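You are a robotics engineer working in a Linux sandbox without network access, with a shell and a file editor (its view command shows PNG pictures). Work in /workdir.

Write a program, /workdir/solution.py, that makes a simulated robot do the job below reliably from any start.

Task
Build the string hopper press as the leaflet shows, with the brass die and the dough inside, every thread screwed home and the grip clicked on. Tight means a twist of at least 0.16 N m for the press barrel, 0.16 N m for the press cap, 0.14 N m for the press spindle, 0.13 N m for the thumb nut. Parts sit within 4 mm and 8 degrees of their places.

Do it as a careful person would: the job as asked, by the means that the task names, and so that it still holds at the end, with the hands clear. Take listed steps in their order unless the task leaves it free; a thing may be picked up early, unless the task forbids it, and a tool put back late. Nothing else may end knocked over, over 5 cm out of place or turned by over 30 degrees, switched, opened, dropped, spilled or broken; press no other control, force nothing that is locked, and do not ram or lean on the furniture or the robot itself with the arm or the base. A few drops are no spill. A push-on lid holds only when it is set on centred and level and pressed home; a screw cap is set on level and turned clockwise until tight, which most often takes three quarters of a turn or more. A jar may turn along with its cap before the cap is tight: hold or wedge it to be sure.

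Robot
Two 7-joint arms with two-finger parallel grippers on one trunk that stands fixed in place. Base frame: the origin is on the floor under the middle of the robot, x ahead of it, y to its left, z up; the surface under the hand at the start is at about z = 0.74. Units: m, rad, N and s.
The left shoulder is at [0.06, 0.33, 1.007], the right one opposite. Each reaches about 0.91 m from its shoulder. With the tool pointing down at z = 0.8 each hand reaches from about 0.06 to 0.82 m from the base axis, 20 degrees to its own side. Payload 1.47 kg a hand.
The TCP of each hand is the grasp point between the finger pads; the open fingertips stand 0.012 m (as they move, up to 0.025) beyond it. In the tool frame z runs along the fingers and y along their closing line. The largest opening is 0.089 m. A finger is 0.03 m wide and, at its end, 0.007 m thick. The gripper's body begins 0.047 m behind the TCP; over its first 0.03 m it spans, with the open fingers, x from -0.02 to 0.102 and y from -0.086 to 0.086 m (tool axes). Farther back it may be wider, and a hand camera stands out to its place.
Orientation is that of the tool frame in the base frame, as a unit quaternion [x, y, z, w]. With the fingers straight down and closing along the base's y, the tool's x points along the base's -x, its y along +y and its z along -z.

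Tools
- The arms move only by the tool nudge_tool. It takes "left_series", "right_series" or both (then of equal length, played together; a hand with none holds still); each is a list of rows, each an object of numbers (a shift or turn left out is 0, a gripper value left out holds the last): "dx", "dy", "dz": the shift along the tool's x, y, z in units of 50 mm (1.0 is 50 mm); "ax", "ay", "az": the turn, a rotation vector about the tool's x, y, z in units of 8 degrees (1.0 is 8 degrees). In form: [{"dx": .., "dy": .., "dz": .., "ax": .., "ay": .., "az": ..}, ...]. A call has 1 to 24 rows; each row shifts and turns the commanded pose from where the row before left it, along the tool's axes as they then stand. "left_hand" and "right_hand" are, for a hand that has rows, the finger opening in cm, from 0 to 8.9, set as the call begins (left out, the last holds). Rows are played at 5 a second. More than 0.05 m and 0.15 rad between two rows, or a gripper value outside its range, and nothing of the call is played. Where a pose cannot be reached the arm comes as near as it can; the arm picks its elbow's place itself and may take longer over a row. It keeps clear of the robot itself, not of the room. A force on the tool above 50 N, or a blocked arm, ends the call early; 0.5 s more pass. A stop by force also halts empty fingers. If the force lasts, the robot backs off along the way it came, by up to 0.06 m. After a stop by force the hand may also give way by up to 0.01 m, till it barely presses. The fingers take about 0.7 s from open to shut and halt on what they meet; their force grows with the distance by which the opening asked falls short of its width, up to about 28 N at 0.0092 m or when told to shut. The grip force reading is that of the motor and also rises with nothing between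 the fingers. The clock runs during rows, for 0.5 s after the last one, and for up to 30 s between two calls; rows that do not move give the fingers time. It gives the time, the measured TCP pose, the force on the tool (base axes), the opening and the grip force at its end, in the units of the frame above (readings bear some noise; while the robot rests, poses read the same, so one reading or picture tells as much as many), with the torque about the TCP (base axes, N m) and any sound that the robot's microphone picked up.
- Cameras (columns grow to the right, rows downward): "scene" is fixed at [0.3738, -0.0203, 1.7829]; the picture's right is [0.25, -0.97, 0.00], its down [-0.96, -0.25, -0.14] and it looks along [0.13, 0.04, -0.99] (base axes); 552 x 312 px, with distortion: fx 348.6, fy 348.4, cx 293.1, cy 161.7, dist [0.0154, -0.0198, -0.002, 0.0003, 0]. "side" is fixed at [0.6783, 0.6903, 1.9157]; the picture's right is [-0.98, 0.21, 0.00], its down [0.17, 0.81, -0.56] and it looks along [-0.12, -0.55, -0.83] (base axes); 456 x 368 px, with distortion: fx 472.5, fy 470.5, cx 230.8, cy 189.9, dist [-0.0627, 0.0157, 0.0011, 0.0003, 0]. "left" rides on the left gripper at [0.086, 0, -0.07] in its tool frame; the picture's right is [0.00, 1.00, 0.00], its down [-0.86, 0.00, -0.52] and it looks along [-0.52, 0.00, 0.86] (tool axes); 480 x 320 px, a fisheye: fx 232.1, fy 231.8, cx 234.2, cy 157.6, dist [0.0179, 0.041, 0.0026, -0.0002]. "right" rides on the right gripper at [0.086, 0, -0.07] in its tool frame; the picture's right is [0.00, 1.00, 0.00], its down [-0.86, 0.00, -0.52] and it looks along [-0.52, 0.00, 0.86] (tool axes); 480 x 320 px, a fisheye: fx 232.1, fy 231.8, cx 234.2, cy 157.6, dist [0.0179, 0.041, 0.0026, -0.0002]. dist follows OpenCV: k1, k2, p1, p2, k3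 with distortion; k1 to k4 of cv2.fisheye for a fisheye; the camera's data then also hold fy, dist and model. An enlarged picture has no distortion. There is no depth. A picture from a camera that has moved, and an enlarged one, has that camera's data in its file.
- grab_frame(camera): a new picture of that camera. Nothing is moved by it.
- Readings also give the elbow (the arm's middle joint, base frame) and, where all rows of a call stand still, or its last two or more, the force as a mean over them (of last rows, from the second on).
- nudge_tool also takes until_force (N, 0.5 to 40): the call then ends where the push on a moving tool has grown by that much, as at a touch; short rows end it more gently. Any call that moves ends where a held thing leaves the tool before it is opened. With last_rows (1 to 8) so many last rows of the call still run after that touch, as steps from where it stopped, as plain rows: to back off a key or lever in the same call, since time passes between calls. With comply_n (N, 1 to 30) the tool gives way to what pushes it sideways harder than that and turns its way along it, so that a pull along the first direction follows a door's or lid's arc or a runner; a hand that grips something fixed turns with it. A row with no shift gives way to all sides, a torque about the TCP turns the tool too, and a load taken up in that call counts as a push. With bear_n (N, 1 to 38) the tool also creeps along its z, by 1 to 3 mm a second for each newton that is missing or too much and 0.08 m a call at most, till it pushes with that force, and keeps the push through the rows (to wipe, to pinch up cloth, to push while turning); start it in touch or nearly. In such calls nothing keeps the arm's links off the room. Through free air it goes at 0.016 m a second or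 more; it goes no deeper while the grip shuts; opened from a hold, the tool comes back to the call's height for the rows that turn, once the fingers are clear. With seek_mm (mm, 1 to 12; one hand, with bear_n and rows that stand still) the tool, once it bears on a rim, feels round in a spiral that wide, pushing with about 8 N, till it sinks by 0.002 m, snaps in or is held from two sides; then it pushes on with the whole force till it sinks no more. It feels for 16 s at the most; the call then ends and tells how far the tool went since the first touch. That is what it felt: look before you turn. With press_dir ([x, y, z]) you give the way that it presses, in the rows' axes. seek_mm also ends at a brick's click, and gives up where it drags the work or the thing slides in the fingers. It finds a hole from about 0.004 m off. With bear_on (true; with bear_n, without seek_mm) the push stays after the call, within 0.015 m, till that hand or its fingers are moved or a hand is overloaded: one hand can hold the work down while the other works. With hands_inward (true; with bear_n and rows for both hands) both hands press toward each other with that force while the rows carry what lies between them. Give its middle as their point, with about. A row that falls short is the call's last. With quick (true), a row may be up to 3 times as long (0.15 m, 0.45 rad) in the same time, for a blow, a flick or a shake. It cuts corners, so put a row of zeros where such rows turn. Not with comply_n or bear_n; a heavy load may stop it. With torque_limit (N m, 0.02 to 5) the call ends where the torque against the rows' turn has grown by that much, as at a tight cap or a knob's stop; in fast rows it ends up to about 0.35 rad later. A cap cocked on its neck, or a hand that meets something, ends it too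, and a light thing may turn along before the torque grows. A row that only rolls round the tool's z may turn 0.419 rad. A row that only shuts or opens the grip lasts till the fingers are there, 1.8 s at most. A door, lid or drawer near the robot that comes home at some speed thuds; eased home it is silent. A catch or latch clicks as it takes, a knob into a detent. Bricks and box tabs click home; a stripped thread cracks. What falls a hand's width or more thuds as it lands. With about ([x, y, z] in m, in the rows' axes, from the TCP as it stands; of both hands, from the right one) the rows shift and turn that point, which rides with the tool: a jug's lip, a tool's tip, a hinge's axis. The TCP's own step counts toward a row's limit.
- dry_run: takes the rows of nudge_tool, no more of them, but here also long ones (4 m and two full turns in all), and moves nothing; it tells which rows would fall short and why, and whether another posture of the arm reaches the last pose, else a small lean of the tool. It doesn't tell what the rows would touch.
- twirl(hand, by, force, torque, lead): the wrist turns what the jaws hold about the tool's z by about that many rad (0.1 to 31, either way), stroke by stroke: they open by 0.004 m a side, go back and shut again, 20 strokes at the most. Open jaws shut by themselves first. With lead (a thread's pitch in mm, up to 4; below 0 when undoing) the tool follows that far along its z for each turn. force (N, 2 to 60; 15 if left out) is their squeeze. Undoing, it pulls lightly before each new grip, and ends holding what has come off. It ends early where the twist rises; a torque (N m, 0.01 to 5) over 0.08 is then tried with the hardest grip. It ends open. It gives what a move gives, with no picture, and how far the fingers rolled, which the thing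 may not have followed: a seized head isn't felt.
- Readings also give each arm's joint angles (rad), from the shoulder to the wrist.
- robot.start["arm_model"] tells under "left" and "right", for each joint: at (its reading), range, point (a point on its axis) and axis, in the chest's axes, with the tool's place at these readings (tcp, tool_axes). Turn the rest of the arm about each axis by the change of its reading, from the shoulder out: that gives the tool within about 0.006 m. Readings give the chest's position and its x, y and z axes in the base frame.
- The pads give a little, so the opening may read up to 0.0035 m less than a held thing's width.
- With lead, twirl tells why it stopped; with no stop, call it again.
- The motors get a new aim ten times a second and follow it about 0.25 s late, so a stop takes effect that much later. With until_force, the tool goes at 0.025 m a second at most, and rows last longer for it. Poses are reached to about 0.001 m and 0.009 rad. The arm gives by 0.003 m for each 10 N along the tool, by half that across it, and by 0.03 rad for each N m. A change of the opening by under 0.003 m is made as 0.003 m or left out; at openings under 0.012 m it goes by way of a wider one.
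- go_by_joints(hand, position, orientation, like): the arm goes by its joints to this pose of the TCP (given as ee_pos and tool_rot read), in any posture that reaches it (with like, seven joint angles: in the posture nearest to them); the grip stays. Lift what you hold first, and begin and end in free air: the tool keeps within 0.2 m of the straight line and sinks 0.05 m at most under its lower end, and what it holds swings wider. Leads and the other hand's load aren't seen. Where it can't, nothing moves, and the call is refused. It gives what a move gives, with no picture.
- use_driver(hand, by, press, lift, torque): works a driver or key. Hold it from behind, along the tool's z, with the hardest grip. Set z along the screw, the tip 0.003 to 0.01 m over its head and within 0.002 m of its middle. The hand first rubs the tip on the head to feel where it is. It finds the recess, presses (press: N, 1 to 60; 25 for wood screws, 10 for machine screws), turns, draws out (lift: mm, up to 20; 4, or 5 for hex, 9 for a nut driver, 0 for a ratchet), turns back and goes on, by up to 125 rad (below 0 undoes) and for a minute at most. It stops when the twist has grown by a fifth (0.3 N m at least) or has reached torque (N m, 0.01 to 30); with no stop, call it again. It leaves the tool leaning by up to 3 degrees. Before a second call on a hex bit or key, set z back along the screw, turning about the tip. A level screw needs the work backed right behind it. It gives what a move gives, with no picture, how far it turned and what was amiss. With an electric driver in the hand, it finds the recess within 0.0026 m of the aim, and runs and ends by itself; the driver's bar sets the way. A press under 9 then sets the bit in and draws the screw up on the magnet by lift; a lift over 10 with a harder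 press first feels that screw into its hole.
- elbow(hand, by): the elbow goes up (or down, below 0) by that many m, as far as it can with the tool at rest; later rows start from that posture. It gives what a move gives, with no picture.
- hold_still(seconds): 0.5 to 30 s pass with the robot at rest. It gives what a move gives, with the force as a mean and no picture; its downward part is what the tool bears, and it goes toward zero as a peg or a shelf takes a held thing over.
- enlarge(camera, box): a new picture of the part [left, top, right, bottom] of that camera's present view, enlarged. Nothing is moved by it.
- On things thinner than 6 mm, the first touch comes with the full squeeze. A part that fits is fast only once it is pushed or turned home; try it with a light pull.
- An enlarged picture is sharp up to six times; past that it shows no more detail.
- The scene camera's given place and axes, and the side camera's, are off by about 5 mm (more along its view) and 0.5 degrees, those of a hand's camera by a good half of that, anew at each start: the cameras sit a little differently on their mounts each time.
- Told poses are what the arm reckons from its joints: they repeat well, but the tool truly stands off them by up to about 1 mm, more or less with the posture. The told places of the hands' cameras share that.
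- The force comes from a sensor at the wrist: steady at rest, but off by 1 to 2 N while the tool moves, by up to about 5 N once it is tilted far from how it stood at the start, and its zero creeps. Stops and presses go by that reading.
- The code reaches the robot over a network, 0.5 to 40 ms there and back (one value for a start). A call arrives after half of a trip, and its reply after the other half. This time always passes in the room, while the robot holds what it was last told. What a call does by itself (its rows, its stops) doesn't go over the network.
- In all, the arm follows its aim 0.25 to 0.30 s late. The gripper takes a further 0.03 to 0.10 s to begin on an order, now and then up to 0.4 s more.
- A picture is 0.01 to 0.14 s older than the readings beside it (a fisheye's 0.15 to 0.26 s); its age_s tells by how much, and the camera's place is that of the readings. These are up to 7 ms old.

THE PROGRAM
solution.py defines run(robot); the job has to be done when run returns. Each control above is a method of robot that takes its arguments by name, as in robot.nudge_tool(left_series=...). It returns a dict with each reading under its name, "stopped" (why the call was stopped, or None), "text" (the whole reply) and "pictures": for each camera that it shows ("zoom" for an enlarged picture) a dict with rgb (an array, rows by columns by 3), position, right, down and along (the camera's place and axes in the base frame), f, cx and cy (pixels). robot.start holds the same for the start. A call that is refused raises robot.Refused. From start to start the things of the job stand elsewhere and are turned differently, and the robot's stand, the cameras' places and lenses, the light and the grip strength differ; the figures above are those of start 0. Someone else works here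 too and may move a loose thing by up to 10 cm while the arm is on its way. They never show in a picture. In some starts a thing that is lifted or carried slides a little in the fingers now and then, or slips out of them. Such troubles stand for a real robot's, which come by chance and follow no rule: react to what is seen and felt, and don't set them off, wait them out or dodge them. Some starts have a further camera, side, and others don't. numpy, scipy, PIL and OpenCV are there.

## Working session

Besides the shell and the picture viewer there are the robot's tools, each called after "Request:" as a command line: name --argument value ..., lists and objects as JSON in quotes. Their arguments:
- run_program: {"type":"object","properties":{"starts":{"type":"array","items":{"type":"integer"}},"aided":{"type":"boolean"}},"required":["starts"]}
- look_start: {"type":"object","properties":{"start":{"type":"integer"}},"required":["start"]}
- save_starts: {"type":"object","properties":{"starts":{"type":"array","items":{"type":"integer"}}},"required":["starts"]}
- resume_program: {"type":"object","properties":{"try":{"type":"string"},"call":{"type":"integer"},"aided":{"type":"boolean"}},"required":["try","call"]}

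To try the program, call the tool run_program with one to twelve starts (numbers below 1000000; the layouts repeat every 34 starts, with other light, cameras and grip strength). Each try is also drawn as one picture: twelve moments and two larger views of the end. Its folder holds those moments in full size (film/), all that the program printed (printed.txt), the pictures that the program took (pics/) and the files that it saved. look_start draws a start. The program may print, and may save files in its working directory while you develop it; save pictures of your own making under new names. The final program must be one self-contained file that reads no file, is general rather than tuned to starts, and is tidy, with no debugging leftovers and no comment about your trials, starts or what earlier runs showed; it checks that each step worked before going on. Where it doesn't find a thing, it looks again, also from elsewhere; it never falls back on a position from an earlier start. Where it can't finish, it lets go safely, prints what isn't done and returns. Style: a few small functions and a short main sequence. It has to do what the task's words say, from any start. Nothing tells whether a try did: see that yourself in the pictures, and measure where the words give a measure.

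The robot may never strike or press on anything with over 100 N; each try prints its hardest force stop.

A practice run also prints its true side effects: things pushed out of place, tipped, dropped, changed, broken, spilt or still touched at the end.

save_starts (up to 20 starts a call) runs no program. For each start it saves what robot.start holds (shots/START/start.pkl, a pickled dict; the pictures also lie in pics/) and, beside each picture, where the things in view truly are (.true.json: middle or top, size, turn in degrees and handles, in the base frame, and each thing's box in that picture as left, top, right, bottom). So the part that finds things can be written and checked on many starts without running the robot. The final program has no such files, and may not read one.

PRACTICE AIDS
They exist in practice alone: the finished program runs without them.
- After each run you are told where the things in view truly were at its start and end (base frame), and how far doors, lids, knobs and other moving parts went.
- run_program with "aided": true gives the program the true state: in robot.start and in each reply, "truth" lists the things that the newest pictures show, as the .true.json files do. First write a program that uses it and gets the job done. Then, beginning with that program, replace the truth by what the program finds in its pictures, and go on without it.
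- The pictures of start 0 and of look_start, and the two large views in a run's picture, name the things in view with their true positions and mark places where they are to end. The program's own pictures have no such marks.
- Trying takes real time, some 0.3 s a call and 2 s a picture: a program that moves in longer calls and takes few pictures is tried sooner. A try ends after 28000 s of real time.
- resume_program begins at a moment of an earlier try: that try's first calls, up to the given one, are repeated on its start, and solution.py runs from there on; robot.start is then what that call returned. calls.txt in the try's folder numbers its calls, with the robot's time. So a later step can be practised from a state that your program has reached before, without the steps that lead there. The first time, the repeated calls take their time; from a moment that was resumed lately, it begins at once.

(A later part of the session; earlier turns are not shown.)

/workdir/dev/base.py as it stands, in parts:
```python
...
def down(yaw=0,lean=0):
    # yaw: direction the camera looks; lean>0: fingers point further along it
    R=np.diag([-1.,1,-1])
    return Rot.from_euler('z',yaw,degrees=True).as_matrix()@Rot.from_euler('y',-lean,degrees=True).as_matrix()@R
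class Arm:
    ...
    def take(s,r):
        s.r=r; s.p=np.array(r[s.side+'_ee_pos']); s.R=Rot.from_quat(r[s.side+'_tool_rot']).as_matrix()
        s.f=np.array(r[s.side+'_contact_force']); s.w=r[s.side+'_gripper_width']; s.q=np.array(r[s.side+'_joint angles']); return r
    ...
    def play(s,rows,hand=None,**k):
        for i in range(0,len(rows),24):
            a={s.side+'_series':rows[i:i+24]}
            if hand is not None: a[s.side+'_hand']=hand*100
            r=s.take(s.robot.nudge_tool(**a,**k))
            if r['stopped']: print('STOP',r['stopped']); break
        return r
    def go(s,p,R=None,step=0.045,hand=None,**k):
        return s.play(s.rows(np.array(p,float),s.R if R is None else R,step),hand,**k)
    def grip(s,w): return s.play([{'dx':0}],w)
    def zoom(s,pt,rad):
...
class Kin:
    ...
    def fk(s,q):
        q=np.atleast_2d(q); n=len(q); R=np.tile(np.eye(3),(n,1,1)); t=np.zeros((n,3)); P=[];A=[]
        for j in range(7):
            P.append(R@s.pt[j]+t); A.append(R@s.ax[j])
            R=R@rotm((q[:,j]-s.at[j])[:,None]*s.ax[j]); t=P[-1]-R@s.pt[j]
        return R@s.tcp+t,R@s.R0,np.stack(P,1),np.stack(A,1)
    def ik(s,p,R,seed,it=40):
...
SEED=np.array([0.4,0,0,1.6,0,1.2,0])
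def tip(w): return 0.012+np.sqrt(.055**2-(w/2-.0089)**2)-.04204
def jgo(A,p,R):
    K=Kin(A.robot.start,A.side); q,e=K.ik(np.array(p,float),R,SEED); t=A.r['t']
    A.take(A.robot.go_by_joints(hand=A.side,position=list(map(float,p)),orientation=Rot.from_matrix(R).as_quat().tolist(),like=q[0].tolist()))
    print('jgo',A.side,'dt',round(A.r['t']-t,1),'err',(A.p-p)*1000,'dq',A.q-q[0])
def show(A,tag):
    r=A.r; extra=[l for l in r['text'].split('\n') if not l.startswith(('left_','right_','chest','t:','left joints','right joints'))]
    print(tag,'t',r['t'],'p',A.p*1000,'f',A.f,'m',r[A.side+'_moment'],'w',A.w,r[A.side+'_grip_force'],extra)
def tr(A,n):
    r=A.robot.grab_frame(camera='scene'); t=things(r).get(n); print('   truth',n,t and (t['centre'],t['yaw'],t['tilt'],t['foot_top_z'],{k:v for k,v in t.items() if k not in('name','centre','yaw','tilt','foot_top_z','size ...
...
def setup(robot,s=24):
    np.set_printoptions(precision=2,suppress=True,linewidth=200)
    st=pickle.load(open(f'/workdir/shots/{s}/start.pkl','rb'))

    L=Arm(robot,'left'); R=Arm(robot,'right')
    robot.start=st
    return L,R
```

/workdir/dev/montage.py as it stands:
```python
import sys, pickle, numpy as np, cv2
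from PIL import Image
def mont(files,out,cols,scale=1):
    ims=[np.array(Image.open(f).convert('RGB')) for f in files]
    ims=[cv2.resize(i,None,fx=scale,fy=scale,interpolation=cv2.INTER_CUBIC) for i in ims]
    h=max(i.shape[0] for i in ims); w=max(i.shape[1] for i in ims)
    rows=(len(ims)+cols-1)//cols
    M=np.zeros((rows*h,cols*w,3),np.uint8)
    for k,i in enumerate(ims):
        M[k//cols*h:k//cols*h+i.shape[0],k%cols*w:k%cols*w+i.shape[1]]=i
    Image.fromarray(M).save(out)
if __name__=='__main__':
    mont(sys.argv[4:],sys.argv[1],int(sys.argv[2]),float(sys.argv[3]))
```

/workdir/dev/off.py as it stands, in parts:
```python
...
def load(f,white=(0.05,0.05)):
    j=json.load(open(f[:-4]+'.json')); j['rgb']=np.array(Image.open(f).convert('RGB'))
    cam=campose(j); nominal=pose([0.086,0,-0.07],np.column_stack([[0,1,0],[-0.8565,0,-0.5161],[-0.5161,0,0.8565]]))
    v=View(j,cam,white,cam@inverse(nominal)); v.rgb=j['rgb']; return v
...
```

Request:
resume_program --try "017_start24" --call 211 --aided true

```text
start 24: the program ran to its end; ended at 549 s after 29 calls; force stops 0; side effects: none; picture: runs/018_start24/film.png
truly, at the start (base frame, m): press stand middle [0.601, 0.0, 0.796], turned 95.0 degrees; brass die middle [0.523, 0.138, 0.757], turned 90.0 degrees; rice dough roll middle [0.743, 0.255, 0.772], turned -71.0 degrees; press piston middle [0.599, 0.221, 0.76], turned -37.0 degrees; press crank middle [0.511, -0.187, 0.762], turned 126.0 degrees; press barrel middle [0.698, 0.143, 0.792], turned 90.0 degrees; press cap middle [0.71, -0.199, 0.767], turned 60.0 degrees; press spindle middle [0.736, -0.064, 0.762], turned -11.0 degrees; thumb nut middle [0.524, -0.275, 0.759], turned 65.0 degrees; crank grip middle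 [0.699, -0.328, 0.751], turned 135.0 degrees; steel star die middle [0.523, 0.238, 0.757], turned 90.0 degrees; beech board middle [0.613, 0.003, 0.757], turned -90.0 degrees
truly, at the end (base frame, m): press stand middle [0.546, 0.003, 0.796], turned 99.0 degrees; press crank middle [0.561, 0.028, 0.977], turned 58.0 degrees; press barrel middle [0.546, 0.003, 0.873], turned 95.0 degrees; press cap middle [0.546, 0.003, 0.92], turned 63.0 degrees; press spindle middle [0.546, 0.003, 0.953], turned -122.0 degrees; thumb nut middle [0.486, -0.327, 0.749], turned 150.0 degrees; crank grip middle [0.699, -0.328, 0.751], turned 135.0 degrees; beech board middle [0.611, 0.003, 0.757], turned -90.0 degrees; steel star die middle [0.522, 0.238, 0.757], turned 90.0 degrees; string hopper press leaflet middle [0.884, -0.004, 0.873], turned -91.0 degrees
   truth press crank ([0.561, 0.028, 0.977], 58.0, 8, [0.959, 0.994], {})
jgo right dt 1.9 err [ 0.4 -0.7 -0.1] dq [ 0.11 -0.   -0.11  0.   -0.01 -0.    0.  ]
nut t 518.1 p [ 522.6 -275.5  778.5] f [ 0.  -0.1  0.3] m [-0.01, 0.02, 0.03] w 0.0216 27.9 []
STOP stopped in row 5 (right hand): the held thing left the tool; the commanded pose is now the measured one
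jgo right dt 2.4 err [ 0.2 -1.5  0.4] dq [-0.02 -0.    0.03 -0.   -0.01  0.    0.  ]
   truth thumb nut ([0.486, -0.327, 0.749], 150.0, 0, [0.74, 0.758], {})
STOP stopped in row 1 (right hand): the force on the tool changed by as much as was asked; the commanded pose now lies on the row's line, as far along as the tool got
touch t 524.1 p [ 546.     2.4 1014.3] f [ 0.  -0.1  0.6] m [0.0, 0.03, 0.03] w 0.0 22.5 ["stopped in row 1 (right hand): the force on the tool changed by as much as was asked; the commanded pose now lies on the row's line, as far along as the tool got"]
   truth thumb nut ([0.486, -0.327, 0.749], 150.0, 0, [0.74, 0.758], {})
seek t 541.3 p [ 548.     3.7 1014.3] f [-1.4  1.7  4.8] m [0.04, 0.05, 0.03] w 0.0 22.9 ['the right tool went since the first touch: [0.0021, 0.0014, 0.0001]']
   truth thumb nut ([0.486, -0.327, 0.749], 150.0, 0, [0.74, 0.758], {})
   truth thumb nut ([0.486, -0.327, 0.749], 150.0, 0, [0.74, 0.758], {})
twirl t 546.8 p [ 547.6    5.4 1014.5] f [ 0.2 -0.1  0.3] m [-0.01, 0.03, 0.03] w 0.0 22.4 ['fingers rolled: 0.0', 'strokes: 0', 'stopped: the jaws are shut, and hold nothing']
   truth thumb nut ([0.486, -0.327, 0.749], 150.0, 0, [0.74, 0.758], {})
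   truth press crank ([0.561, 0.028, 0.977], 58.0, 8, [0.959, 0.994], {})
   truth press spindle ([0.546, 0.003, 0.953], -122.0, 0, [0.915, 0.99], {})
```

```bash
cd /workdir; python dev/montage.py dev/m.png 4 0.9 runs/018_start24/pics/*zoom.png; tail -2 runs/018_start24/calls.txt
```

```text
239 548.6 s grab_frame
240 548.6 s grab_frame
```

View /workdir/dev/m.png

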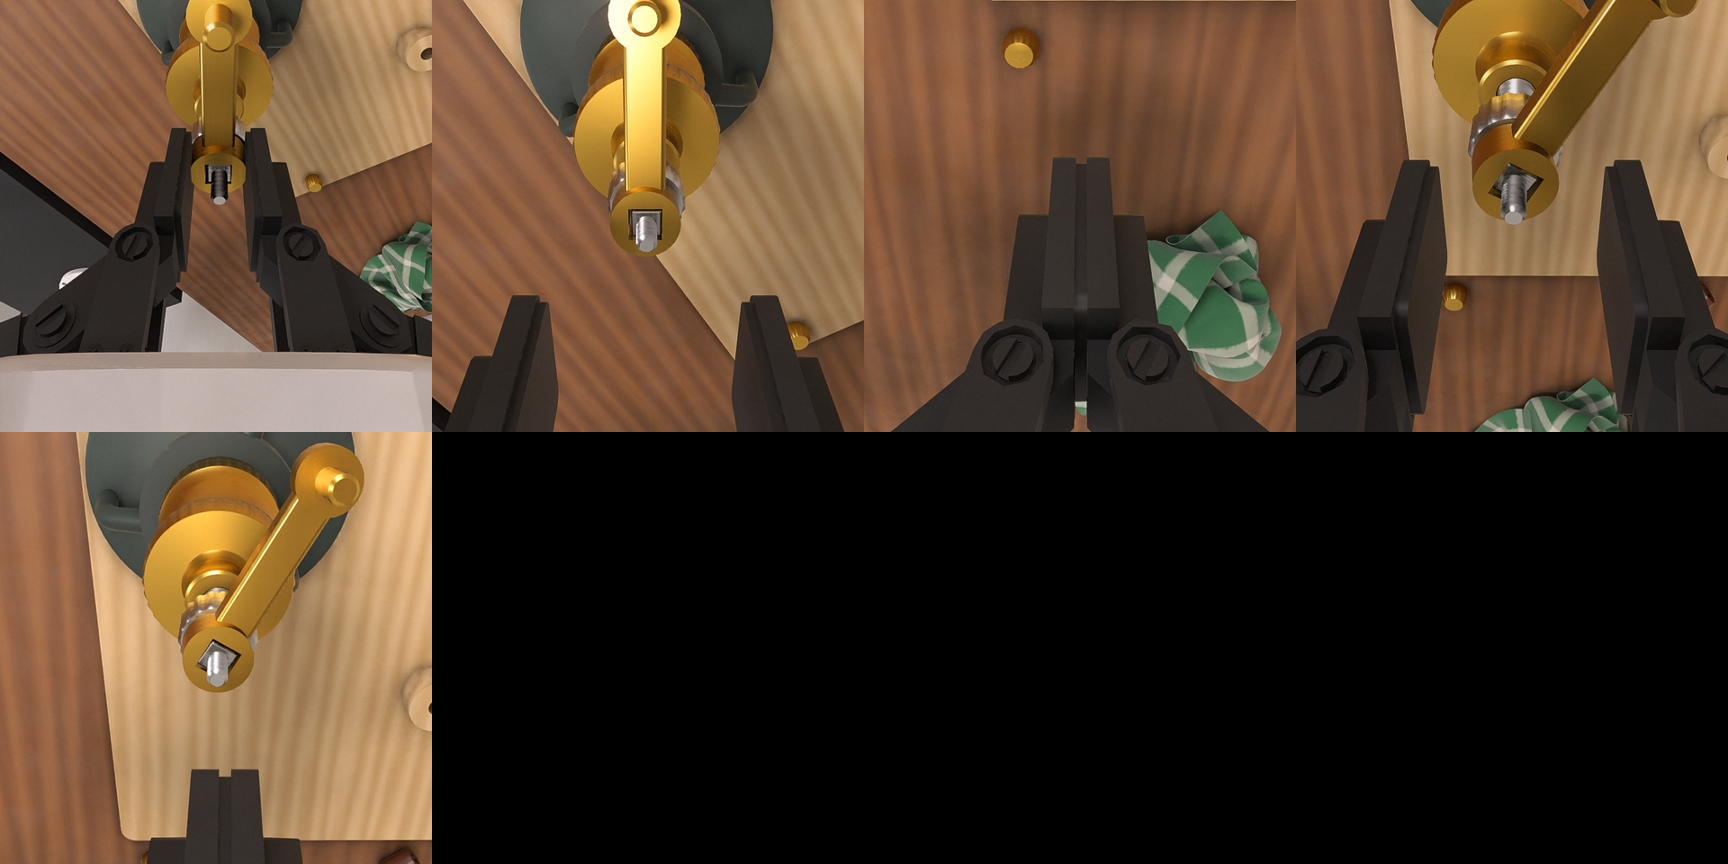

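```bash
cd /workdir
cat dev/base.py > solution.py; cat >> solution.py <<'EOF'
def run(robot):
    L,R=setup(robot); S=np.array([0.5457,0.003,0]); 
    Rm=down(-90); D=np.array([0.486,-0.327,0.74])
    jgo(R,[D[0],D[1],1.03],Rm); R.grip(0.04); R.go(D+[0,0,0.06],Rm); R.go(D+[0,0,0.003+tip(0.021)],Rm); R.grip(0); show(R,'nut'); off=R.p[2]-0.74
    R.go([D[0],D[1],1.05],step=0.03); R.play([{'dx':0}]); R.zoom(R.p-[0,0,0.02],0.03); jgo(R,[S[0],S[1],0.997+off],Rm); tr(R,'thumb nut')
    R.go([S[0],S[1],0.97+off],Rm,until_force=3); show(R,'touch'); tr(R,'thumb nut')
    R.play([{'dx':0}]*3,bear_n=5,seek_mm=3); show(R,'seek'); tr(R,'thumb nut')
    R.grip(0.035); tr(R,'thumb nut'); R.play([{'dx':0}]); R.zoom([S[0],S[1],0.99],0.03)
    for i in range(8):
        R.take(robot.twirl(hand='right',by=12,force=20,torque=0.17,lead=1)); show(R,'twirl'); t=tr(R,'thumb nut')
        if 'stopped' in R.r['text']: break
    R.go(R.p+[0,0,0.06]); R.play([{'dx':0}]); R.zoom([S[0],S[1],0.98],0.04); tr(R,'press crank'); tr(R,'press spindle')
EOF
```

```text
(no output)
```

Request:
resume_program --try "018_start24" --call 240 --aided true

```text
start 24: the program ran to its end; ended at 624 s after 25 calls; force stops 0; side effects: none; picture: runs/019_start24/film.png
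truly, at the start (base frame, m): press stand middle [0.601, 0.0, 0.796], turned 95.0 degrees; brass die middle [0.523, 0.138, 0.757], turned 90.0 degrees; rice dough roll middle [0.743, 0.255, 0.772], turned -71.0 degrees; press piston middle [0.599, 0.221, 0.76], turned -37.0 degrees; press crank middle [0.511, -0.187, 0.762], turned 126.0 degrees; press barrel middle [0.698, 0.143, 0.792], turned 90.0 degrees; press cap middle [0.71, -0.199, 0.767], turned 60.0 degrees; press spindle middle [0.736, -0.064, 0.762], turned -11.0 degrees; thumb nut middle [0.524, -0.275, 0.759], turned 65.0 degrees; crank grip middle [0.699, -0.328, 0.751], turned 135.0 degrees; steel star die middle [0.523, 0.238, 0.757], turned 90.0 degrees; beech board middle [0.613, 0.003, 0.757], turned -90.0 degrees
truly, at the end (base frame, m): press stand middle [0.545, 0.003, 0.796], turned 99.0 degrees; press crank middle [0.561, 0.028, 0.977], turned 58.0 degrees; press barrel middle [0.545, 0.003, 0.873], turned 95.0 degrees; press cap middle [0.545, 0.003, 0.92], turned 63.0 degrees; press spindle middle [0.545, 0.003, 0.953], turned -122.0 degrees; thumb nut middle [0.545, 0.003, 0.992], turned 88.0 degrees; crank grip middle [0.699, -0.328, 0.751], turned 135.0 degrees; beech board middle [0.611, 0.003, 0.757], turned -90.0 degrees; steel star die middle [0.522, 0.238, 0.757], turned 90.0 degrees; string hopper press leaflet middle [0.884, -0.004, 0.873], turned -91.0 degrees
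jgo right dt 4.3 err [-0.5 -0.5  0. ] dq [ 0.05 -0.   -0.04  0.   -0.01 -0.    0.  ]
nut t 594.6 p [ 486.7 -326.2  768. ] f [0.  0.  0.3] m [-0.01, 0.0, 0.04] w 0.0 21.2 []
jgo right dt 1.5 err [-0.2  1.  -0.1] dq [-0.02  0.01  0.03 -0.01 -0.01  0.01  0.01]
   truth thumb nut ([0.545, 0.003, 0.992], 89.0, 0, [0.983, 1.001], {})
STOP stopped in row 1 (right hand): the force on the tool changed by as much as was asked; the commanded pose now lies on the row's line, as far along as the tool got
touch t 600.4 p [ 545.5    4.3 1024.9] f [-0.3 -0.1  0.5] m [0.02, 0.0, 0.03] w 0.0 21.6 ["stopped in row 1 (right hand): the force on the tool changed by as much as was asked; the commanded pose now lies on the row's line, as far along as the tool got"]
   truth thumb nut ([0.545, 0.003, 0.992], 89.0, 0, [0.983, 1.001], {})
seek t 617.5 p [ 549.3    0.2 1025.2] f [-1.8  1.5  5.4] m [0.03, 0.07, 0.03] w 0.0 21.3 ['the right tool went since the first touch: [0.0036, -0.0033, 0.0]']
   truth thumb nut ([0.546, 0.003, 0.992], 88.0, 0, [0.983, 1.001], {})
   truth thumb nut ([0.545, 0.003, 0.992], 88.0, 0, [0.983, 1.001], {})
twirl t 622.2 p [ 549.2    0.2 1025.3] f [ 0.2 -0.2  0. ] m [0.01, 0.03, 0.02] w 0.0 22.7 ['fingers rolled: 0.0', 'strokes: 0', 'stopped: the jaws are shut, and hold nothing']
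   truth thumb nut ([0.545, 0.003, 0.992], 88.0, 0, [0.983, 1.001], {})
   truth press crank ([0.561, 0.028, 0.977], 58.0, 8, [0.96, 0.994], {})
   truth press spindle ([0.545, 0.003, 0.953], -122.0, 0, [0.915, 0.99], {})
```

```bash
cd /workdir; python dev/montage.py dev/m.png 4 0.9 runs/019_start24/pics/*zoom.png; tail -2 runs/019_start24/calls.txt
```

```text
264 624.0 s grab_frame
265 624.0 s grab_frame
```

View /workdir/dev/m.png

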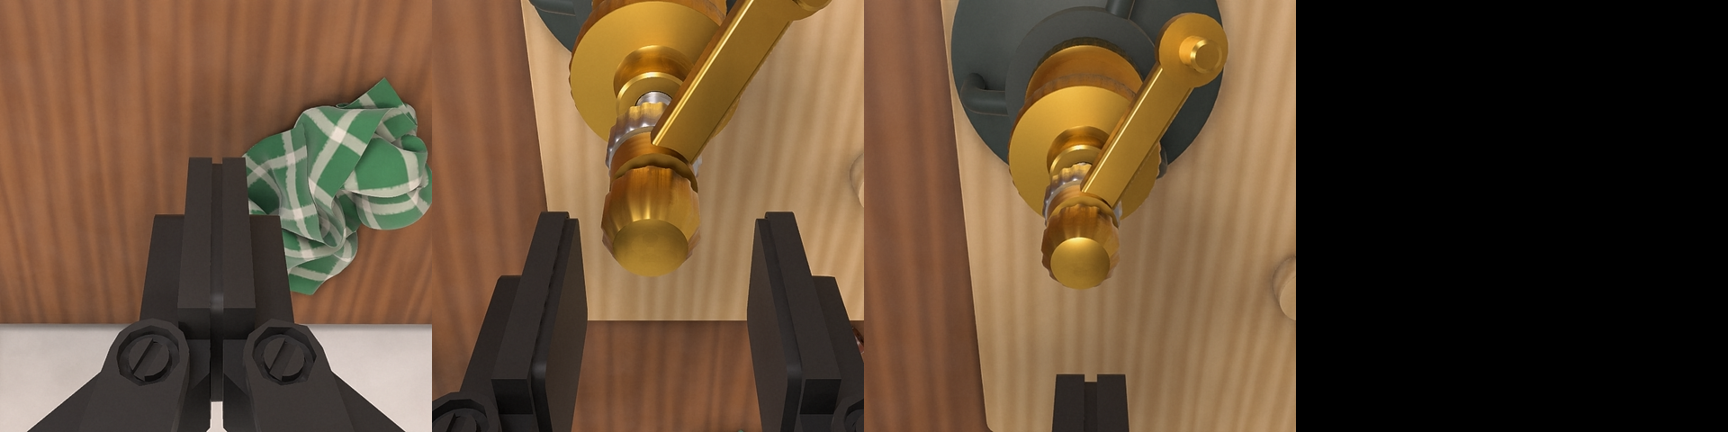

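```bash
cd /workdir
cat dev/base.py > solution.py; cat >> solution.py <<'EOF'
def un(v): v=np.array(v,float); return v/np.linalg.norm(v)
def run(robot):
    L,R=setup(robot); S=np.array([0.5455,0.003,0]); 
    Rm=down(-90); t=tr(R,'thumb nut'); R.grip(0.04); R.go([S[0],S[1],t['foot_top_z'][0]+0.003+tip(0.021)],Rm)
    for i in range(8):
        R.take(robot.twirl(hand='right',by=6,force=20,torque=0.17,lead=1)); show(R,'twirl'); t=tr(R,'thumb nut'); tr(R,'press crank')
        if 'stopped' in R.r['text']: break
    R.go(R.p+[0,0,0.06]); R.play([{'dx':0}]); R.zoom([S[0],S[1],0.98],0.04); c=tr(R,'press crank'); tr(R,'press spindle')
    P=S+0.0577*np.array([np.cos(np.radians(c['yaw'])),np.sin(np.radians(c['yaw'])),0])
    C=np.array([0.699,-0.328,0.7515]); a=un([-0.025,-0.0224,0])
    Rm=down(42,15); p=C+Rm[:,2]*(0.004-tip(0.023))
    R.go([0.55,-0.25,1.05]); jgo(R,[0.55,-0.25,1.05],Rm); jgo(R,p+[0,0,0.1],Rm); R.grip(0.04); R.go(p+[0,0,0.02]); R.go(p,until_force=5); R.grip(0); show(R,'grip')
    Cl=Rm.T@(C-R.p); Cl[1]=0; al=Rm.T@a
    R.go(R.p+[0,0,0.1],step=0.02); show(R,'lift'); R.play([{'dx':0}]); R.zoom(R.p+Rm@Cl,0.04)
    lean=np.degrees(np.arccos(-al[2])); R.go([0.55,-0.25,1.05]); Rm=down(265,-lean); print(Rm@al)
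    goal=lambda z:np.array([P[0],P[1],z+0.017])-Rm@Cl
    jgo(R,[0.55,-0.25,1.05],Rm); jgo(R,goal(1.03),Rm); R.go(goal(0.998),Rm); tr(R,'crank grip');R.play([{'dx':0}]); R.zoom([P[0],P[1],0.99],0.05)
    R.go(goal(0.97),Rm,until_force=4); show(R,'touch'); tr(R,'crank grip')
    R.play([{'dx':0}]*3,bear_n=8,seek_mm=4,press_dir=list(Rm.T@[0,0,-1.])); show(R,'seek'); tr(R,'crank grip'); tr(R,'press crank')
    R.grip(0.045); R.go(R.p-Rm[:,2]*0.05); tr(R,'crank grip'); R.play([{'dx':0}]); R.zoom([P[0],P[1],0.99],0.05)
    R.go(R.p+[0,0,0.08]); Rm=down(-90); jgo(R,[P[0],P[1],1.07],Rm); R.grip(0.0); 
    R.go([P[0],P[1],1.0],Rm,until_force=4); show(R,'top'); tr(R,'crank grip')
    for f in (8,12,16,20,25,30):
        R.play([{'dx':0}]*6,bear_n=f); show(R,'press'); tr(R,'crank grip')
        if 'click' in R.r['text']: break
    R.go(R.p+[0,0,0.06]); R.play([{'dx':0}]); R.zoom([P[0],P[1],0.99],0.05); tr(R,'press crank'); tr(R,'crank grip')
EOF
```

```text
(no output)
```

Request:
resume_program --try "019_start24" --call 265 --aided true

```text
start 24: the program crashed; ended at 753 s after 35 calls; force stops 0; side effects: press grip is still touched; picture: runs/020_start24/film.png
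truly, at the start (base frame, m): press stand middle [0.601, 0.0, 0.796], turned 95.0 degrees; brass die middle [0.523, 0.138, 0.757], turned 90.0 degrees; rice dough roll middle [0.743, 0.255, 0.772], turned -71.0 degrees; press piston middle [0.599, 0.221, 0.76], turned -37.0 degrees; press crank middle [0.511, -0.187, 0.762], turned 126.0 degrees; press barrel middle [0.698, 0.143, 0.792], turned 90.0 degrees; press cap middle [0.71, -0.199, 0.767], turned 60.0 degrees; press spindle middle [0.736, -0.064, 0.762], turned -11.0 degrees; thumb nut middle [0.524, -0.275, 0.759], turned 65.0 degrees; crank grip middle [0.699, -0.328, 0.751], turned 135.0 degrees; steel star die middle [0.523, 0.238, 0.757], turned 90.0 degrees; beech board middle [0.613, 0.003, 0.757], turned -90.0 degrees
truly, at the end (base frame, m): press stand middle [0.545, 0.003, 0.796], turned 99.0 degrees; press crank middle [0.561, 0.026, 0.979], turned 55.0 degrees; press barrel middle [0.545, 0.003, 0.873], turned 95.0 degrees; press cap middle [0.545, 0.003, 0.92], turned 62.0 degrees; press spindle middle [0.545, 0.003, 0.953], turned -125.0 degrees; thumb nut middle [0.545, 0.003, 0.988], turned 56.0 degrees; crank grip middle [0.554, -0.245, 1.03], turned 133.0 degrees; beech board middle [0.611, 0.003, 0.757], turned -90.0 degrees; steel star die middle [0.522, 0.238, 0.757], turned 90.0 degrees; green napkin middle [0.588, -0.564, 0.763], its own corners [[0.603, -0.567, 0.741], [0.621, -0.46, 0.741], [0.556, -0.495, 0.754], [0.571, -0.683, 0.741]], 23% lying open
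th press crank ([0.561, 0.028, 0.977], 58.0, 6, [0.961, 0.993], {})
twirl t 697.5 p [ 545.4    3.3 1008.8] f [ 0.1 -0.2  0.2] m [0.0, 0.0, 0.04] w 0.032 0.0 ['fingers rolled: 6.004', 'strokes: 3']
   truth thumb nut ([0.545, 0.003, 0.989], 138.0, 0, [0.98, 0.998], {})
   truth press crank ([0.561, 0.027, 0.978], 58.0, 3, [0.964, 0.992], {})
twirl t 724.1 p [ 545.2    3.4 1007.6] f [ 0.  -0.2  0.1] m [0.01, 0.0, 0.03] w 0.032 0.0 ['fingers rolled: 6.004', 'strokes: 3']
   truth thumb nut ([0.545, 0.003, 0.988], 155.0, 0, [0.979, 0.997], {})
   truth press crank ([0.56, 0.027, 0.979], 57.0, 1, [0.966, 0.991], {})
twirl t 738.6 p [ 545.3    2.6 1007.2] f [0.  0.1 0. ] m [-0.04, -0.02, 0.03] w 0.032 0.1 ['fingers rolled: 1.1', 'strokes: 3', 'stopped: the twist at the wrist rose to the torque asked for']
   truth thumb nut ([0.545, 0.003, 0.988], 56.0, 0, [0.979, 0.997], {})
   truth press crank ([0.561, 0.026, 0.979], 55.0, 0, [0.967, 0.991], {})
   truth press crank ([0.561, 0.026, 0.979], 55.0, 0, [0.967, 0.991], {})
   truth press spindle ([0.545, 0.003, 0.953], -125.0, 0, [0.915, 0.99], {})
jgo right dt 1.2 err [0.  0.4 0.1] dq [ 0. -0. -0.  0.  0. -0. -0.]
jgo right dt 1.6 err [ 0.32 -0.18 -0.19] dq [ 0.04  0.   -0.05 -0.01  0.04  0.01 -0.03]
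grip t 749.3 p [ 694.5 -331.7  770.7] f [ 0.3 -0.1  0.7] m [-0.01, 0.05, 0.04] w 0.0224 28.1 []
lift t 750.8 p [ 694.3 -331.   871. ] f [ 0.5 -0.4  0. ] m [0.03, 0.06, 0.05] w 0.0224 27.6 []
[ 0. -0.  1.]
Traceback (most recent call last):
  File "solution.py", line 107, in run
    jgo(R,[0.55,-0.25,1.05],Rm); jgo(R,goal(1.03),Rm); R.go(goal(0.998),Rm); tr(R,'crank grip');R.play([{'dx':0}]); R.zoom([P[0],P[1],0.99],0.05)
    ~~~^^^^^^^^^^^^^^^^^^^^^^^^
  File "solution.py", line 76, in jgo
    A.take(A.robot.go_by_joints(hand=A.side,position=list(map(float,p)),orientation=Rot.from_matrix(R).as_quat().tolist(),like=q[0].tolist()))
           ~~~~~~~~~~~~~~~~~~~~^^^^^^^^^^^^^^^^^^^^^^^^^^^^^^^^^^^^^^^^^^^^^^^^^^^^^^^^^^^^^^^^^^^^^^^^^^^^^^^^^^^^^^^^^^^^^^^^^^^^^^^^^^^^^^
Refused: it found no way there; nothing moved
```

```bash
cd /workdir; python dev/montage.py dev/m.png 3 0.9 runs/020_start24/pics/*zoom.png; tail -2 runs/020_start24/calls.txt; cut -c1-250 runs/020_start24/printed.txt | head -30
```

```text
298 751.5 s enlarge
299 753.4 s nudge_tool
   truth thumb nut ([0.545, 0.003, 0.992], 88.0, 0, [0.983, 1.001], {})
twirl t 644.7 p [ 545.8    2.5 1010.8] f [-0.1  0.   0.1] m [-0.02, -0.02, 0.03] w 0.032 0.2 ['fingers rolled: 6.004', 'strokes: 3']
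   truth thumb nut ([0.546, 0.003, 0.991], 105.0, 0, [0.982, 1.0], {})
   truth press crank ([0.561, 0.028, 0.977], 58.0, 8, [0.959, 0.994], {})
twirl t 671.0 p [ 546.2    2.5 1009.8] f [ 0.2 -0.1  0.2] m [0.0, 0.02, 0.04] w 0.032 0.0 ['fingers rolled: 6.004', 'strokes: 3']
   truth thumb nut ([0.545, 0.003, 0.99], 121.0, 0, [0.981, 0.999], {})
   truth press crank ([0.561, 0.028, 0.977], 58.0, 6, [0.961, 0.993], {})
twirl t 697.5 p [ 545.4    3.3 1008.8] f [ 0.1 -0.2  0.2] m [0.0, 0.0, 0.04] w 0.032 0.0 ['fingers rolled: 6.004', 'strokes: 3']
   truth thumb nut ([0.545, 0.003, 0.989], 138.0, 0, [0.98, 0.998], {})
   truth press crank ([0.561, 0.027, 0.978], 58.0, 3, [0.964, 0.992], {})
twirl t 724.1 p [ 545.2    3.4 1007.6] f [ 0.  -0.2  0.1] m [0.01, 0.0, 0.03] w 0.032 0.0 ['fingers rolled: 6.004', 'strokes: 3']
   truth thumb nut ([0.545, 0.003, 0.988], 155.0, 0, [0.979, 0.997], {})
   truth press crank ([0.56, 0.027, 0.979], 57.0, 1, [0.966, 0.991], {})
twirl t 738.6 p [ 545.3    2.6 1007.2] f [0.  0.1 0. ] m [-0.04, -0.02, 0.03] w 0.032 0.1 ['fingers rolled: 1.1', 'strokes: 3', 'stopped: the twist at the wrist rose to the torque asked for']
   truth thumb nut ([0.545, 0.003, 0.988], 56.0, 0, [0.979, 0.997], {})
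   truth press crank ([0.561, 0.026, 0.979], 55.0, 0, [0.967, 0.991], {})
   truth press crank ([0.561, 0.026, 0.979], 55.0, 0, [0.967, 0.991], {})
   truth press spindle ([0.545, 0.003, 0.953], -125.0, 0, [0.915, 0.99], {})
jgo right dt 1.2 err [0.  0.4 0.1] dq [ 0. -0. -0.  0.  0. -0. -0.]
jgo right dt 1.6 err [ 0.32 -0.18 -0.19] dq [ 0.04  0.   -0.05 -0.01  0.04  0.01 -0.03]
grip t 749.3 p [ 694.5 -331.7  770.7] f [ 0.3 -0.1  0.7] m [-0.01, 0.05, 0.04] w 0.0224 28.1 []
lift t 750.8 p [ 694.3 -331.   871. ] f [ 0.5 -0.4  0. ] m [0.03, 0.06, 0.05] w 0.0224 27.6 []
[ 0. -0.  1.]
Traceback (most recent call last):
  File "solution.py", line 107, in run
    jgo(R,[0.55,-0.25,1.05],Rm); jgo(R,goal(1.03),Rm); R.go(goal(0.998),Rm); tr(R,'crank grip');R.play([{'dx':0}]); R.zoom([P[0],P[1],0.99],0.05)
```

View /workdir/dev/m.png

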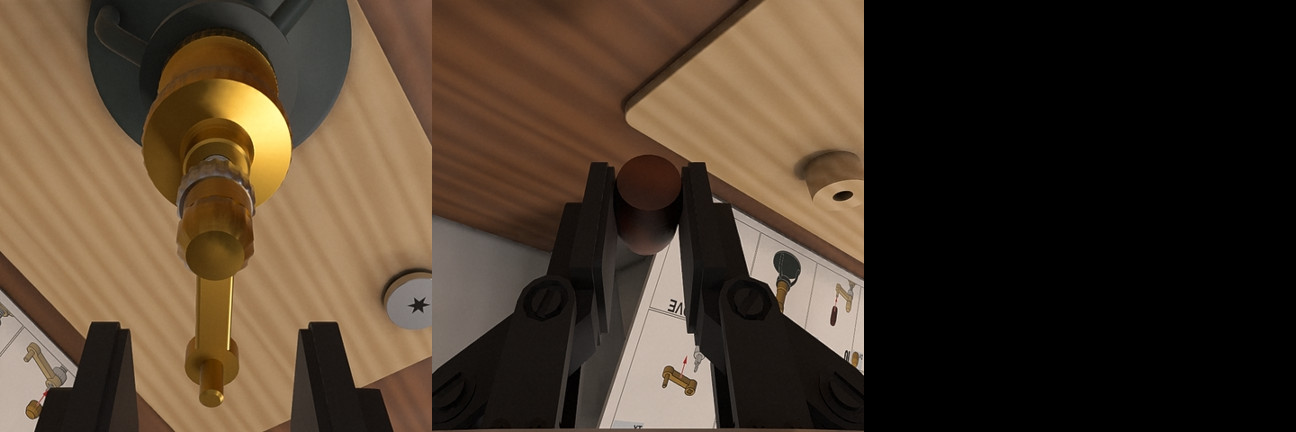

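```bash
cd /workdir
cat > dev/e7.py <<'EOF'
exec(open('/workdir/dev/base.py').read())
np.set_printoptions(precision=2,suppress=True,linewidth=200)
st=pickle.load(open('/workdir/shots/24/start.pkl','rb')); K=Kin(st,'right')
for tag,a,b in (('ref',([.5455,.003,1.01],down(-90)),([.735,-.0915,.88],down(-90))),('ref',([.725,-.073,.95],down(47,20)),([0.55,-0.2,1.02],down(230,-61))),('ok',([0.55,-0.2,1.02],down(47,20)),([0.55,-0.2,1.02],down(230,-61))),('ref',([0.55,-0.25,1.05],down(42,15)),([0.55,-0.25,1.05],down(265,-75)))):
    q0,e0=K.ik(np.array(a[0]),a[1],SEED); q1,e1=K.ik(np.array(b[0]),b[1],SEED); print(tag,q0,e0*1000,q1,e1*1000)
    P=K.fk(q0+(q1-q0)*np.linspace(0,1,11)[:,None]); print(P[0].T); print('cam',(P[0]+P[1]@[0.1,0,-0.07]).T)
EOF
python dev/e7.py
```

```text
ref [[ 0.6   0.4   0.    1.4  -0.    1.35 -0.97]] [0.] [[ 0.34  1.21 -0.    0.4   0.    1.53 -1.23]] [1.37]
[[ 0.55  0.57  0.59  0.62  0.64  0.66  0.68  0.7   0.71  0.72  0.73]
 [ 0.    0.   -0.   -0.01 -0.02 -0.02 -0.04 -0.05 -0.06 -0.08 -0.09]
 [ 1.01  1.    0.99  0.98  0.97  0.96  0.94  0.93  0.91  0.9   0.88]]
cam [[0.55 0.57 0.59 0.62 0.64 0.66 0.68 0.7  0.71 0.72 0.73]
 [0.1  0.1  0.1  0.09 0.08 0.08 0.06 0.05 0.04 0.02 0.01]
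 [1.08 1.07 1.06 1.05 1.04 1.03 1.01 1.   0.98 0.97 0.95]]
ref [[ 0.33  0.64 -0.    1.29  0.21  0.91  2.54]] [0.] [[ 0.08 -0.23 -0.02  2.43  1.51  0.68 -1.97]] [0.]
[[ 0.73  0.71  0.69  0.68  0.66  0.64  0.62  0.61  0.59  0.57  0.55]
 [-0.07 -0.08 -0.09 -0.1  -0.11 -0.12 -0.13 -0.15 -0.16 -0.18 -0.2 ]
 [ 0.95  0.96  0.98  0.99  1.    1.01  1.02  1.02  1.02  1.02  1.02]]
cam [[ 0.64  0.66  0.68  0.69  0.7   0.7   0.69  0.67  0.64  0.59  0.54]
 [-0.16 -0.19 -0.21 -0.22 -0.22 -0.22 -0.21 -0.21 -0.21 -0.21 -0.21]
 [ 0.98  0.99  0.99  1.01  1.02  1.05  1.08  1.1   1.13  1.14  1.14]]
ok [[ 0.19 -0.11 -0.    2.1   0.27  0.88  2.36]] [0.] [[ 0.08 -0.23 -0.02  2.43  1.51  0.68 -1.97]] [0.]
[[ 0.55  0.55  0.54  0.54  0.54  0.54  0.54  0.55  0.55  0.55  0.55]
 [-0.2  -0.19 -0.18 -0.18 -0.18 -0.17 -0.18 -0.18 -0.18 -0.19 -0.2 ]
 [ 1.02  1.02  1.02  1.02  1.02  1.02  1.02  1.02  1.02  1.02  1.02]]
cam [[ 0.47  0.5   0.53  0.56  0.58  0.6   0.61  0.61  0.59  0.57  0.54]
 [-0.29 -0.3  -0.3  -0.3  -0.29 -0.27 -0.26 -0.24 -0.23 -0.22 -0.21]
 [ 1.05  1.04  1.04  1.04  1.04  1.06  1.08  1.11  1.13  1.14  1.14]]
ref [[ 0.1  -0.11 -0.    1.99  0.18  1.06  2.44]] [0.] [[-0.33  0.19 -0.    1.98  1.22  1.62 -2.21]] [0.]
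[[ 0.55  0.54  0.53  0.53  0.52  0.52  0.52  0.53  0.53  0.54  0.55]
 [-0.25 -0.25 -0.25 -0.25 -0.24 -0.24 -0.24 -0.24 -0.24 -0.24 -0.25]
 [ 1.05  1.03  1.02  1.01  1.01  1.01  1.01  1.02  1.02  1.04  1.05]]
cam [[ 0.46  0.49  0.52  0.56  0.59  0.61  0.63  0.62  0.61  0.58  0.55]
 [-0.33 -0.35 -0.37 -0.36 -0.34 -0.32 -0.29 -0.27 -0.27 -0.27 -0.29]
 [ 1.09  1.07  1.05  1.03  1.02  1.03  1.05  1.08  1.11  1.15  1.16]]
```

```bash
cd /workdir; cat dev/base.py > solution.py; cat >> solution.py <<'EOF'
def run(robot):
    L,R=setup(robot); S=np.array([0.5455,0.003,0]); c=tr(R,'press crank'); tr(R,'crank grip'); show(R,'start')
    P=S+0.0577*np.array([np.cos(np.radians(c['yaw'])),np.sin(np.radians(c['yaw'])),0])
    Cl=np.array([0,0,0.0201]); lean=75
    for Rm in (down(-30,0),down(-95,0),down(265,-lean)): jgo(R,[0.55,-0.25,1.05],Rm)
    goal=lambda z:np.array([P[0],P[1],z+0.017])-Rm@Cl
    jgo(R,goal(1.05),Rm); R.go(goal(0.998),Rm); tr(R,'crank grip');R.play([{'dx':0}]); R.zoom([P[0],P[1],0.99],0.05)
    R.go(goal(0.97),Rm,until_force=4); show(R,'touch'); tr(R,'crank grip')
    R.play([{'dx':0}]*3,bear_n=8,seek_mm=4,press_dir=list(Rm.T@[0,0,-1.])); show(R,'seek'); tr(R,'crank grip'); tr(R,'press crank')
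    R.grip(0.045); R.go(R.p-Rm[:,2]*0.05); tr(R,'crank grip'); R.play([{'dx':0}]); R.zoom([P[0],P[1],0.99],0.05)
    R.go(R.p+[0,0,0.08]); Rm=down(-90); jgo(R,[P[0],P[1],1.07],Rm); R.grip(0.0); 
    R.go([P[0],P[1],1.0],Rm,until_force=4); show(R,'top'); tr(R,'crank grip')
    for f in (8,12,16,20,25,30):
        R.play([{'dx':0}]*6,bear_n=f); show(R,'press'); tr(R,'crank grip')
        if 'click' in R.r['text']: break
    R.go(R.p+[0,0,0.06]); R.play([{'dx':0}]); R.zoom([P[0],P[1],0.99],0.05); tr(R,'press crank'); tr(R,'crank grip')
EOF
```

```text
(no output)
```

Request:
resume_program --try "020_start24" --call 299 --aided true

```text
start 24: the program ran to its end; ended at 795 s after 42 calls; force stops 0; side effects: none; picture: runs/021_start24/film.png
truly, at the start (base frame, m): press stand middle [0.601, 0.0, 0.796], turned 95.0 degrees; brass die middle [0.523, 0.138, 0.757], turned 90.0 degrees; rice dough roll middle [0.743, 0.255, 0.772], turned -71.0 degrees; press piston middle [0.599, 0.221, 0.76], turned -37.0 degrees; press crank middle [0.511, -0.187, 0.762], turned 126.0 degrees; press barrel middle [0.698, 0.143, 0.792], turned 90.0 degrees; press cap middle [0.71, -0.199, 0.767], turned 60.0 degrees; press spindle middle [0.736, -0.064, 0.762], turned -11.0 degrees; thumb nut middle [0.524, -0.275, 0.759], turned 65.0 degrees; crank grip middle [0.699, -0.328, 0.751], turned 135.0 degrees; steel star die middle [0.523, 0.238, 0.757], turned 90.0 degrees; beech board middle [0.613, 0.003, 0.757], turned -90.0 degrees
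truly, at the end (base frame, m): press stand middle [0.546, 0.003, 0.796], turned 99.0 degrees; press crank middle [0.561, 0.026, 0.979], turned 55.0 degrees; press barrel middle [0.546, 0.003, 0.873], turned 95.0 degrees; press cap middle [0.546, 0.003, 0.92], turned 62.0 degrees; press spindle middle [0.546, 0.003, 0.953], turned -125.0 degrees; thumb nut middle [0.546, 0.003, 0.988], turned 56.0 degrees; crank grip middle [0.578, 0.05, 0.992], turned 40.0 degrees; beech board middle [0.611, 0.003, 0.757], turned -90.0 degrees; steel star die middle [0.522, 0.238, 0.757], turned 90.0 degrees; string hopper press leaflet middle [0.884, -0.004, 0.873], turned -91.0 degrees
the row's line, as far along as the tool got"]
   truth crank grip ([0.578, 0.052, 1.008], 43.0, 2, [0.99, 1.025], {})
STOP stopped in row 3 (right hand): it sank and bears again, or is held from two sides; the commanded pose is now the measured one
seek t 773.3 p [ 576.4   31.4 1002.2] f [ 2.  -1.1  1.5] m [-0.08, 0.11, 0.32] w 0.022 27.9 ['the right tool went since the first touch: [0.0003, -0.0013, -0.0099]', 'stopped in row 3 (right hand): it sank and bears again, or is held from two sides; the commanded pose is now the measured one']
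   truth crank grip ([0.578, 0.051, 0.998], 42.0, 2, [0.98, 1.015], {})
   truth press crank ([0.561, 0.026, 0.979], 55.0, 0, [0.967, 0.991], {})
   truth crank grip ([0.578, 0.05, 0.993], 40.0, 0, [0.976, 1.01], {})
jgo right dt 2.4 err [-0.3   0.23  0.1 ] dq [ 0.    0.01 -0.01 -0.01  0.01  0.   -0.  ]
STOP stopped in row 2 (right hand): the force on the tool changed by as much as was asked; the commanded pose now lies on the row's line, as far along as the tool got
top t 782.9 p [ 578.6   50.  1034.3] f [-0.1 -0.1  1. ] m [-0.02, -0.02, 0.04] w 0.0 22.8 ["stopped in row 2 (right hand): the force on the tool changed by as much as was asked; the commanded pose now lies on the row's line, as far along as the tool got"]
   truth crank grip ([0.578, 0.05, 0.993], 40.0, 0, [0.976, 1.01], {})
press t 784.6 p [ 579.1   50.5 1033.9] f [-0.4 -0.3  7.5] m [-0.03, -0.01, 0.03] w 0.0 22.2 []
   truth crank grip ([0.579, 0.05, 0.993], 40.0, 0, [0.976, 1.01], {})
press t 786.4 p [ 578.4   50.6 1032.7] f [-0.3  0.2 11. ] m [-0.04, 0.0, 0.03] w 0.0 22.3 ['heard: snap']
   truth crank grip ([0.578, 0.05, 0.992], 40.0, 0, [0.975, 1.009], {})
press t 788.1 p [ 578.5   50.8 1032.6] f [-1.8 -1.6 15.7] m [-0.09, 0.04, 0.03] w 0.0 21.9 []
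   truth crank grip ([0.579, 0.05, 0.992], 40.0, 0, [0.975, 1.009], {})
press t 789.9 p [ 578.4   50.7 1032.5] f [-1.7 -1.  20.5] m [-0.12, 0.01, 0.02] w 0.0 21.8 []
   truth crank grip ([0.579, 0.05, 0.992], 40.0, 0, [0.975, 1.009], {})
press t 791.6 p [ 578.5   50.7 1032.4] f [-2.3 -1.7 24.8] m [-0.16, 0.09, 0.02] w 0.0 22.5 []
   truth crank grip ([0.579, 0.051, 0.992], 40.0, 0, [0.974, 1.009], {})
press t 793.4 p [ 578.5   50.8 1032.3] f [-3.4 -2.4 30.5] m [-0.22, 0.08, 0.01] w 0.0 21.8 []
   truth crank grip ([0.579, 0.051, 0.991], 40.0, 0, [0.974, 1.009], {})
   truth press crank ([0.561, 0.026, 0.979], 55.0, 0, [0.967, 0.991], {})
   truth crank grip ([0.578, 0.05, 0.992], 40.0, 0, [0.975, 1.009], {})
```

```bash
cd /workdir; python dev/montage.py dev/m.png 3 0.9 runs/021_start24/pics/*zoom.png; tail -2 runs/021_start24/calls.txt; cut -c1-250 runs/021_start24/printed.txt | head -16
```

```text
340 795.3 s grab_frame
341 795.3 s grab_frame
   truth press crank ([0.561, 0.026, 0.979], 55.0, 0, [0.967, 0.991], {})
   truth crank grip ([0.554, -0.245, 1.03], 133.0, 88, [1.013, 1.047], {})
start t 753.4 p [ 550.1 -249.5 1050. ] f [ 0.2 -0.3  0.4] m [0.02, 0.03, 0.04] w 0.0224 27.6 []
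jgo right dt 6.3 err [ 0.   0.2 -0.5] dq [-0.15 -0.    0.16  0.   -0.01 -0.01  0.01]
jgo right dt 2.0 err [ 0.2  0.  -0.2] dq [-0.13  0.    0.13 -0.   -0.01  0.    0.  ]
jgo right dt 2.1 err [ 0.3 -0.3  0.7] dq [-0. -0.  0.  0.  0.  0.  0.]
jgo right dt 2.2 err [ 0.9  -1.52  0.2 ] dq [-0.03 -0.    0.02 -0.   -0.01 -0.    0.  ]
   truth crank grip ([0.578, 0.053, 1.015], 43.0, 3, [0.998, 1.033], {})
STOP stopped in row 1 (right hand): the force on the tool changed by as much as was asked; the commanded pose now lies on the row's line, as far along as the tool got
touch t 769.8 p [ 576.1   32.  1012.7] f [ 1.7 -1.2  1.4] m [-0.05, 0.07, 0.31] w 0.0224 28.0 ["stopped in row 1 (right hand): the force on the tool changed by as much as was asked; the commanded pose now lies on the row's line, as far along as the t
   truth crank grip ([0.578, 0.052, 1.008], 43.0, 2, [0.99, 1.025], {})
STOP stopped in row 3 (right hand): it sank and bears again, or is held from two sides; the commanded pose is now the measured one
seek t 773.3 p [ 576.4   31.4 1002.2] f [ 2.  -1.1  1.5] m [-0.08, 0.11, 0.32] w 0.022 27.9 ['the right tool went since the first touch: [0.0003, -0.0013, -0.0099]', 'stopped in row 3 (right hand): it sank and bears again, or is held from two sides; 
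   truth crank grip ([0.578, 0.051, 0.998], 42.0, 2, [0.98, 1.015], {})
   truth press crank ([0.561, 0.026, 0.979], 55.0, 0, [0.967, 0.991], {})
   truth crank grip ([0.578, 0.05, 0.993], 40.0, 0, [0.976, 1.01], {})
```

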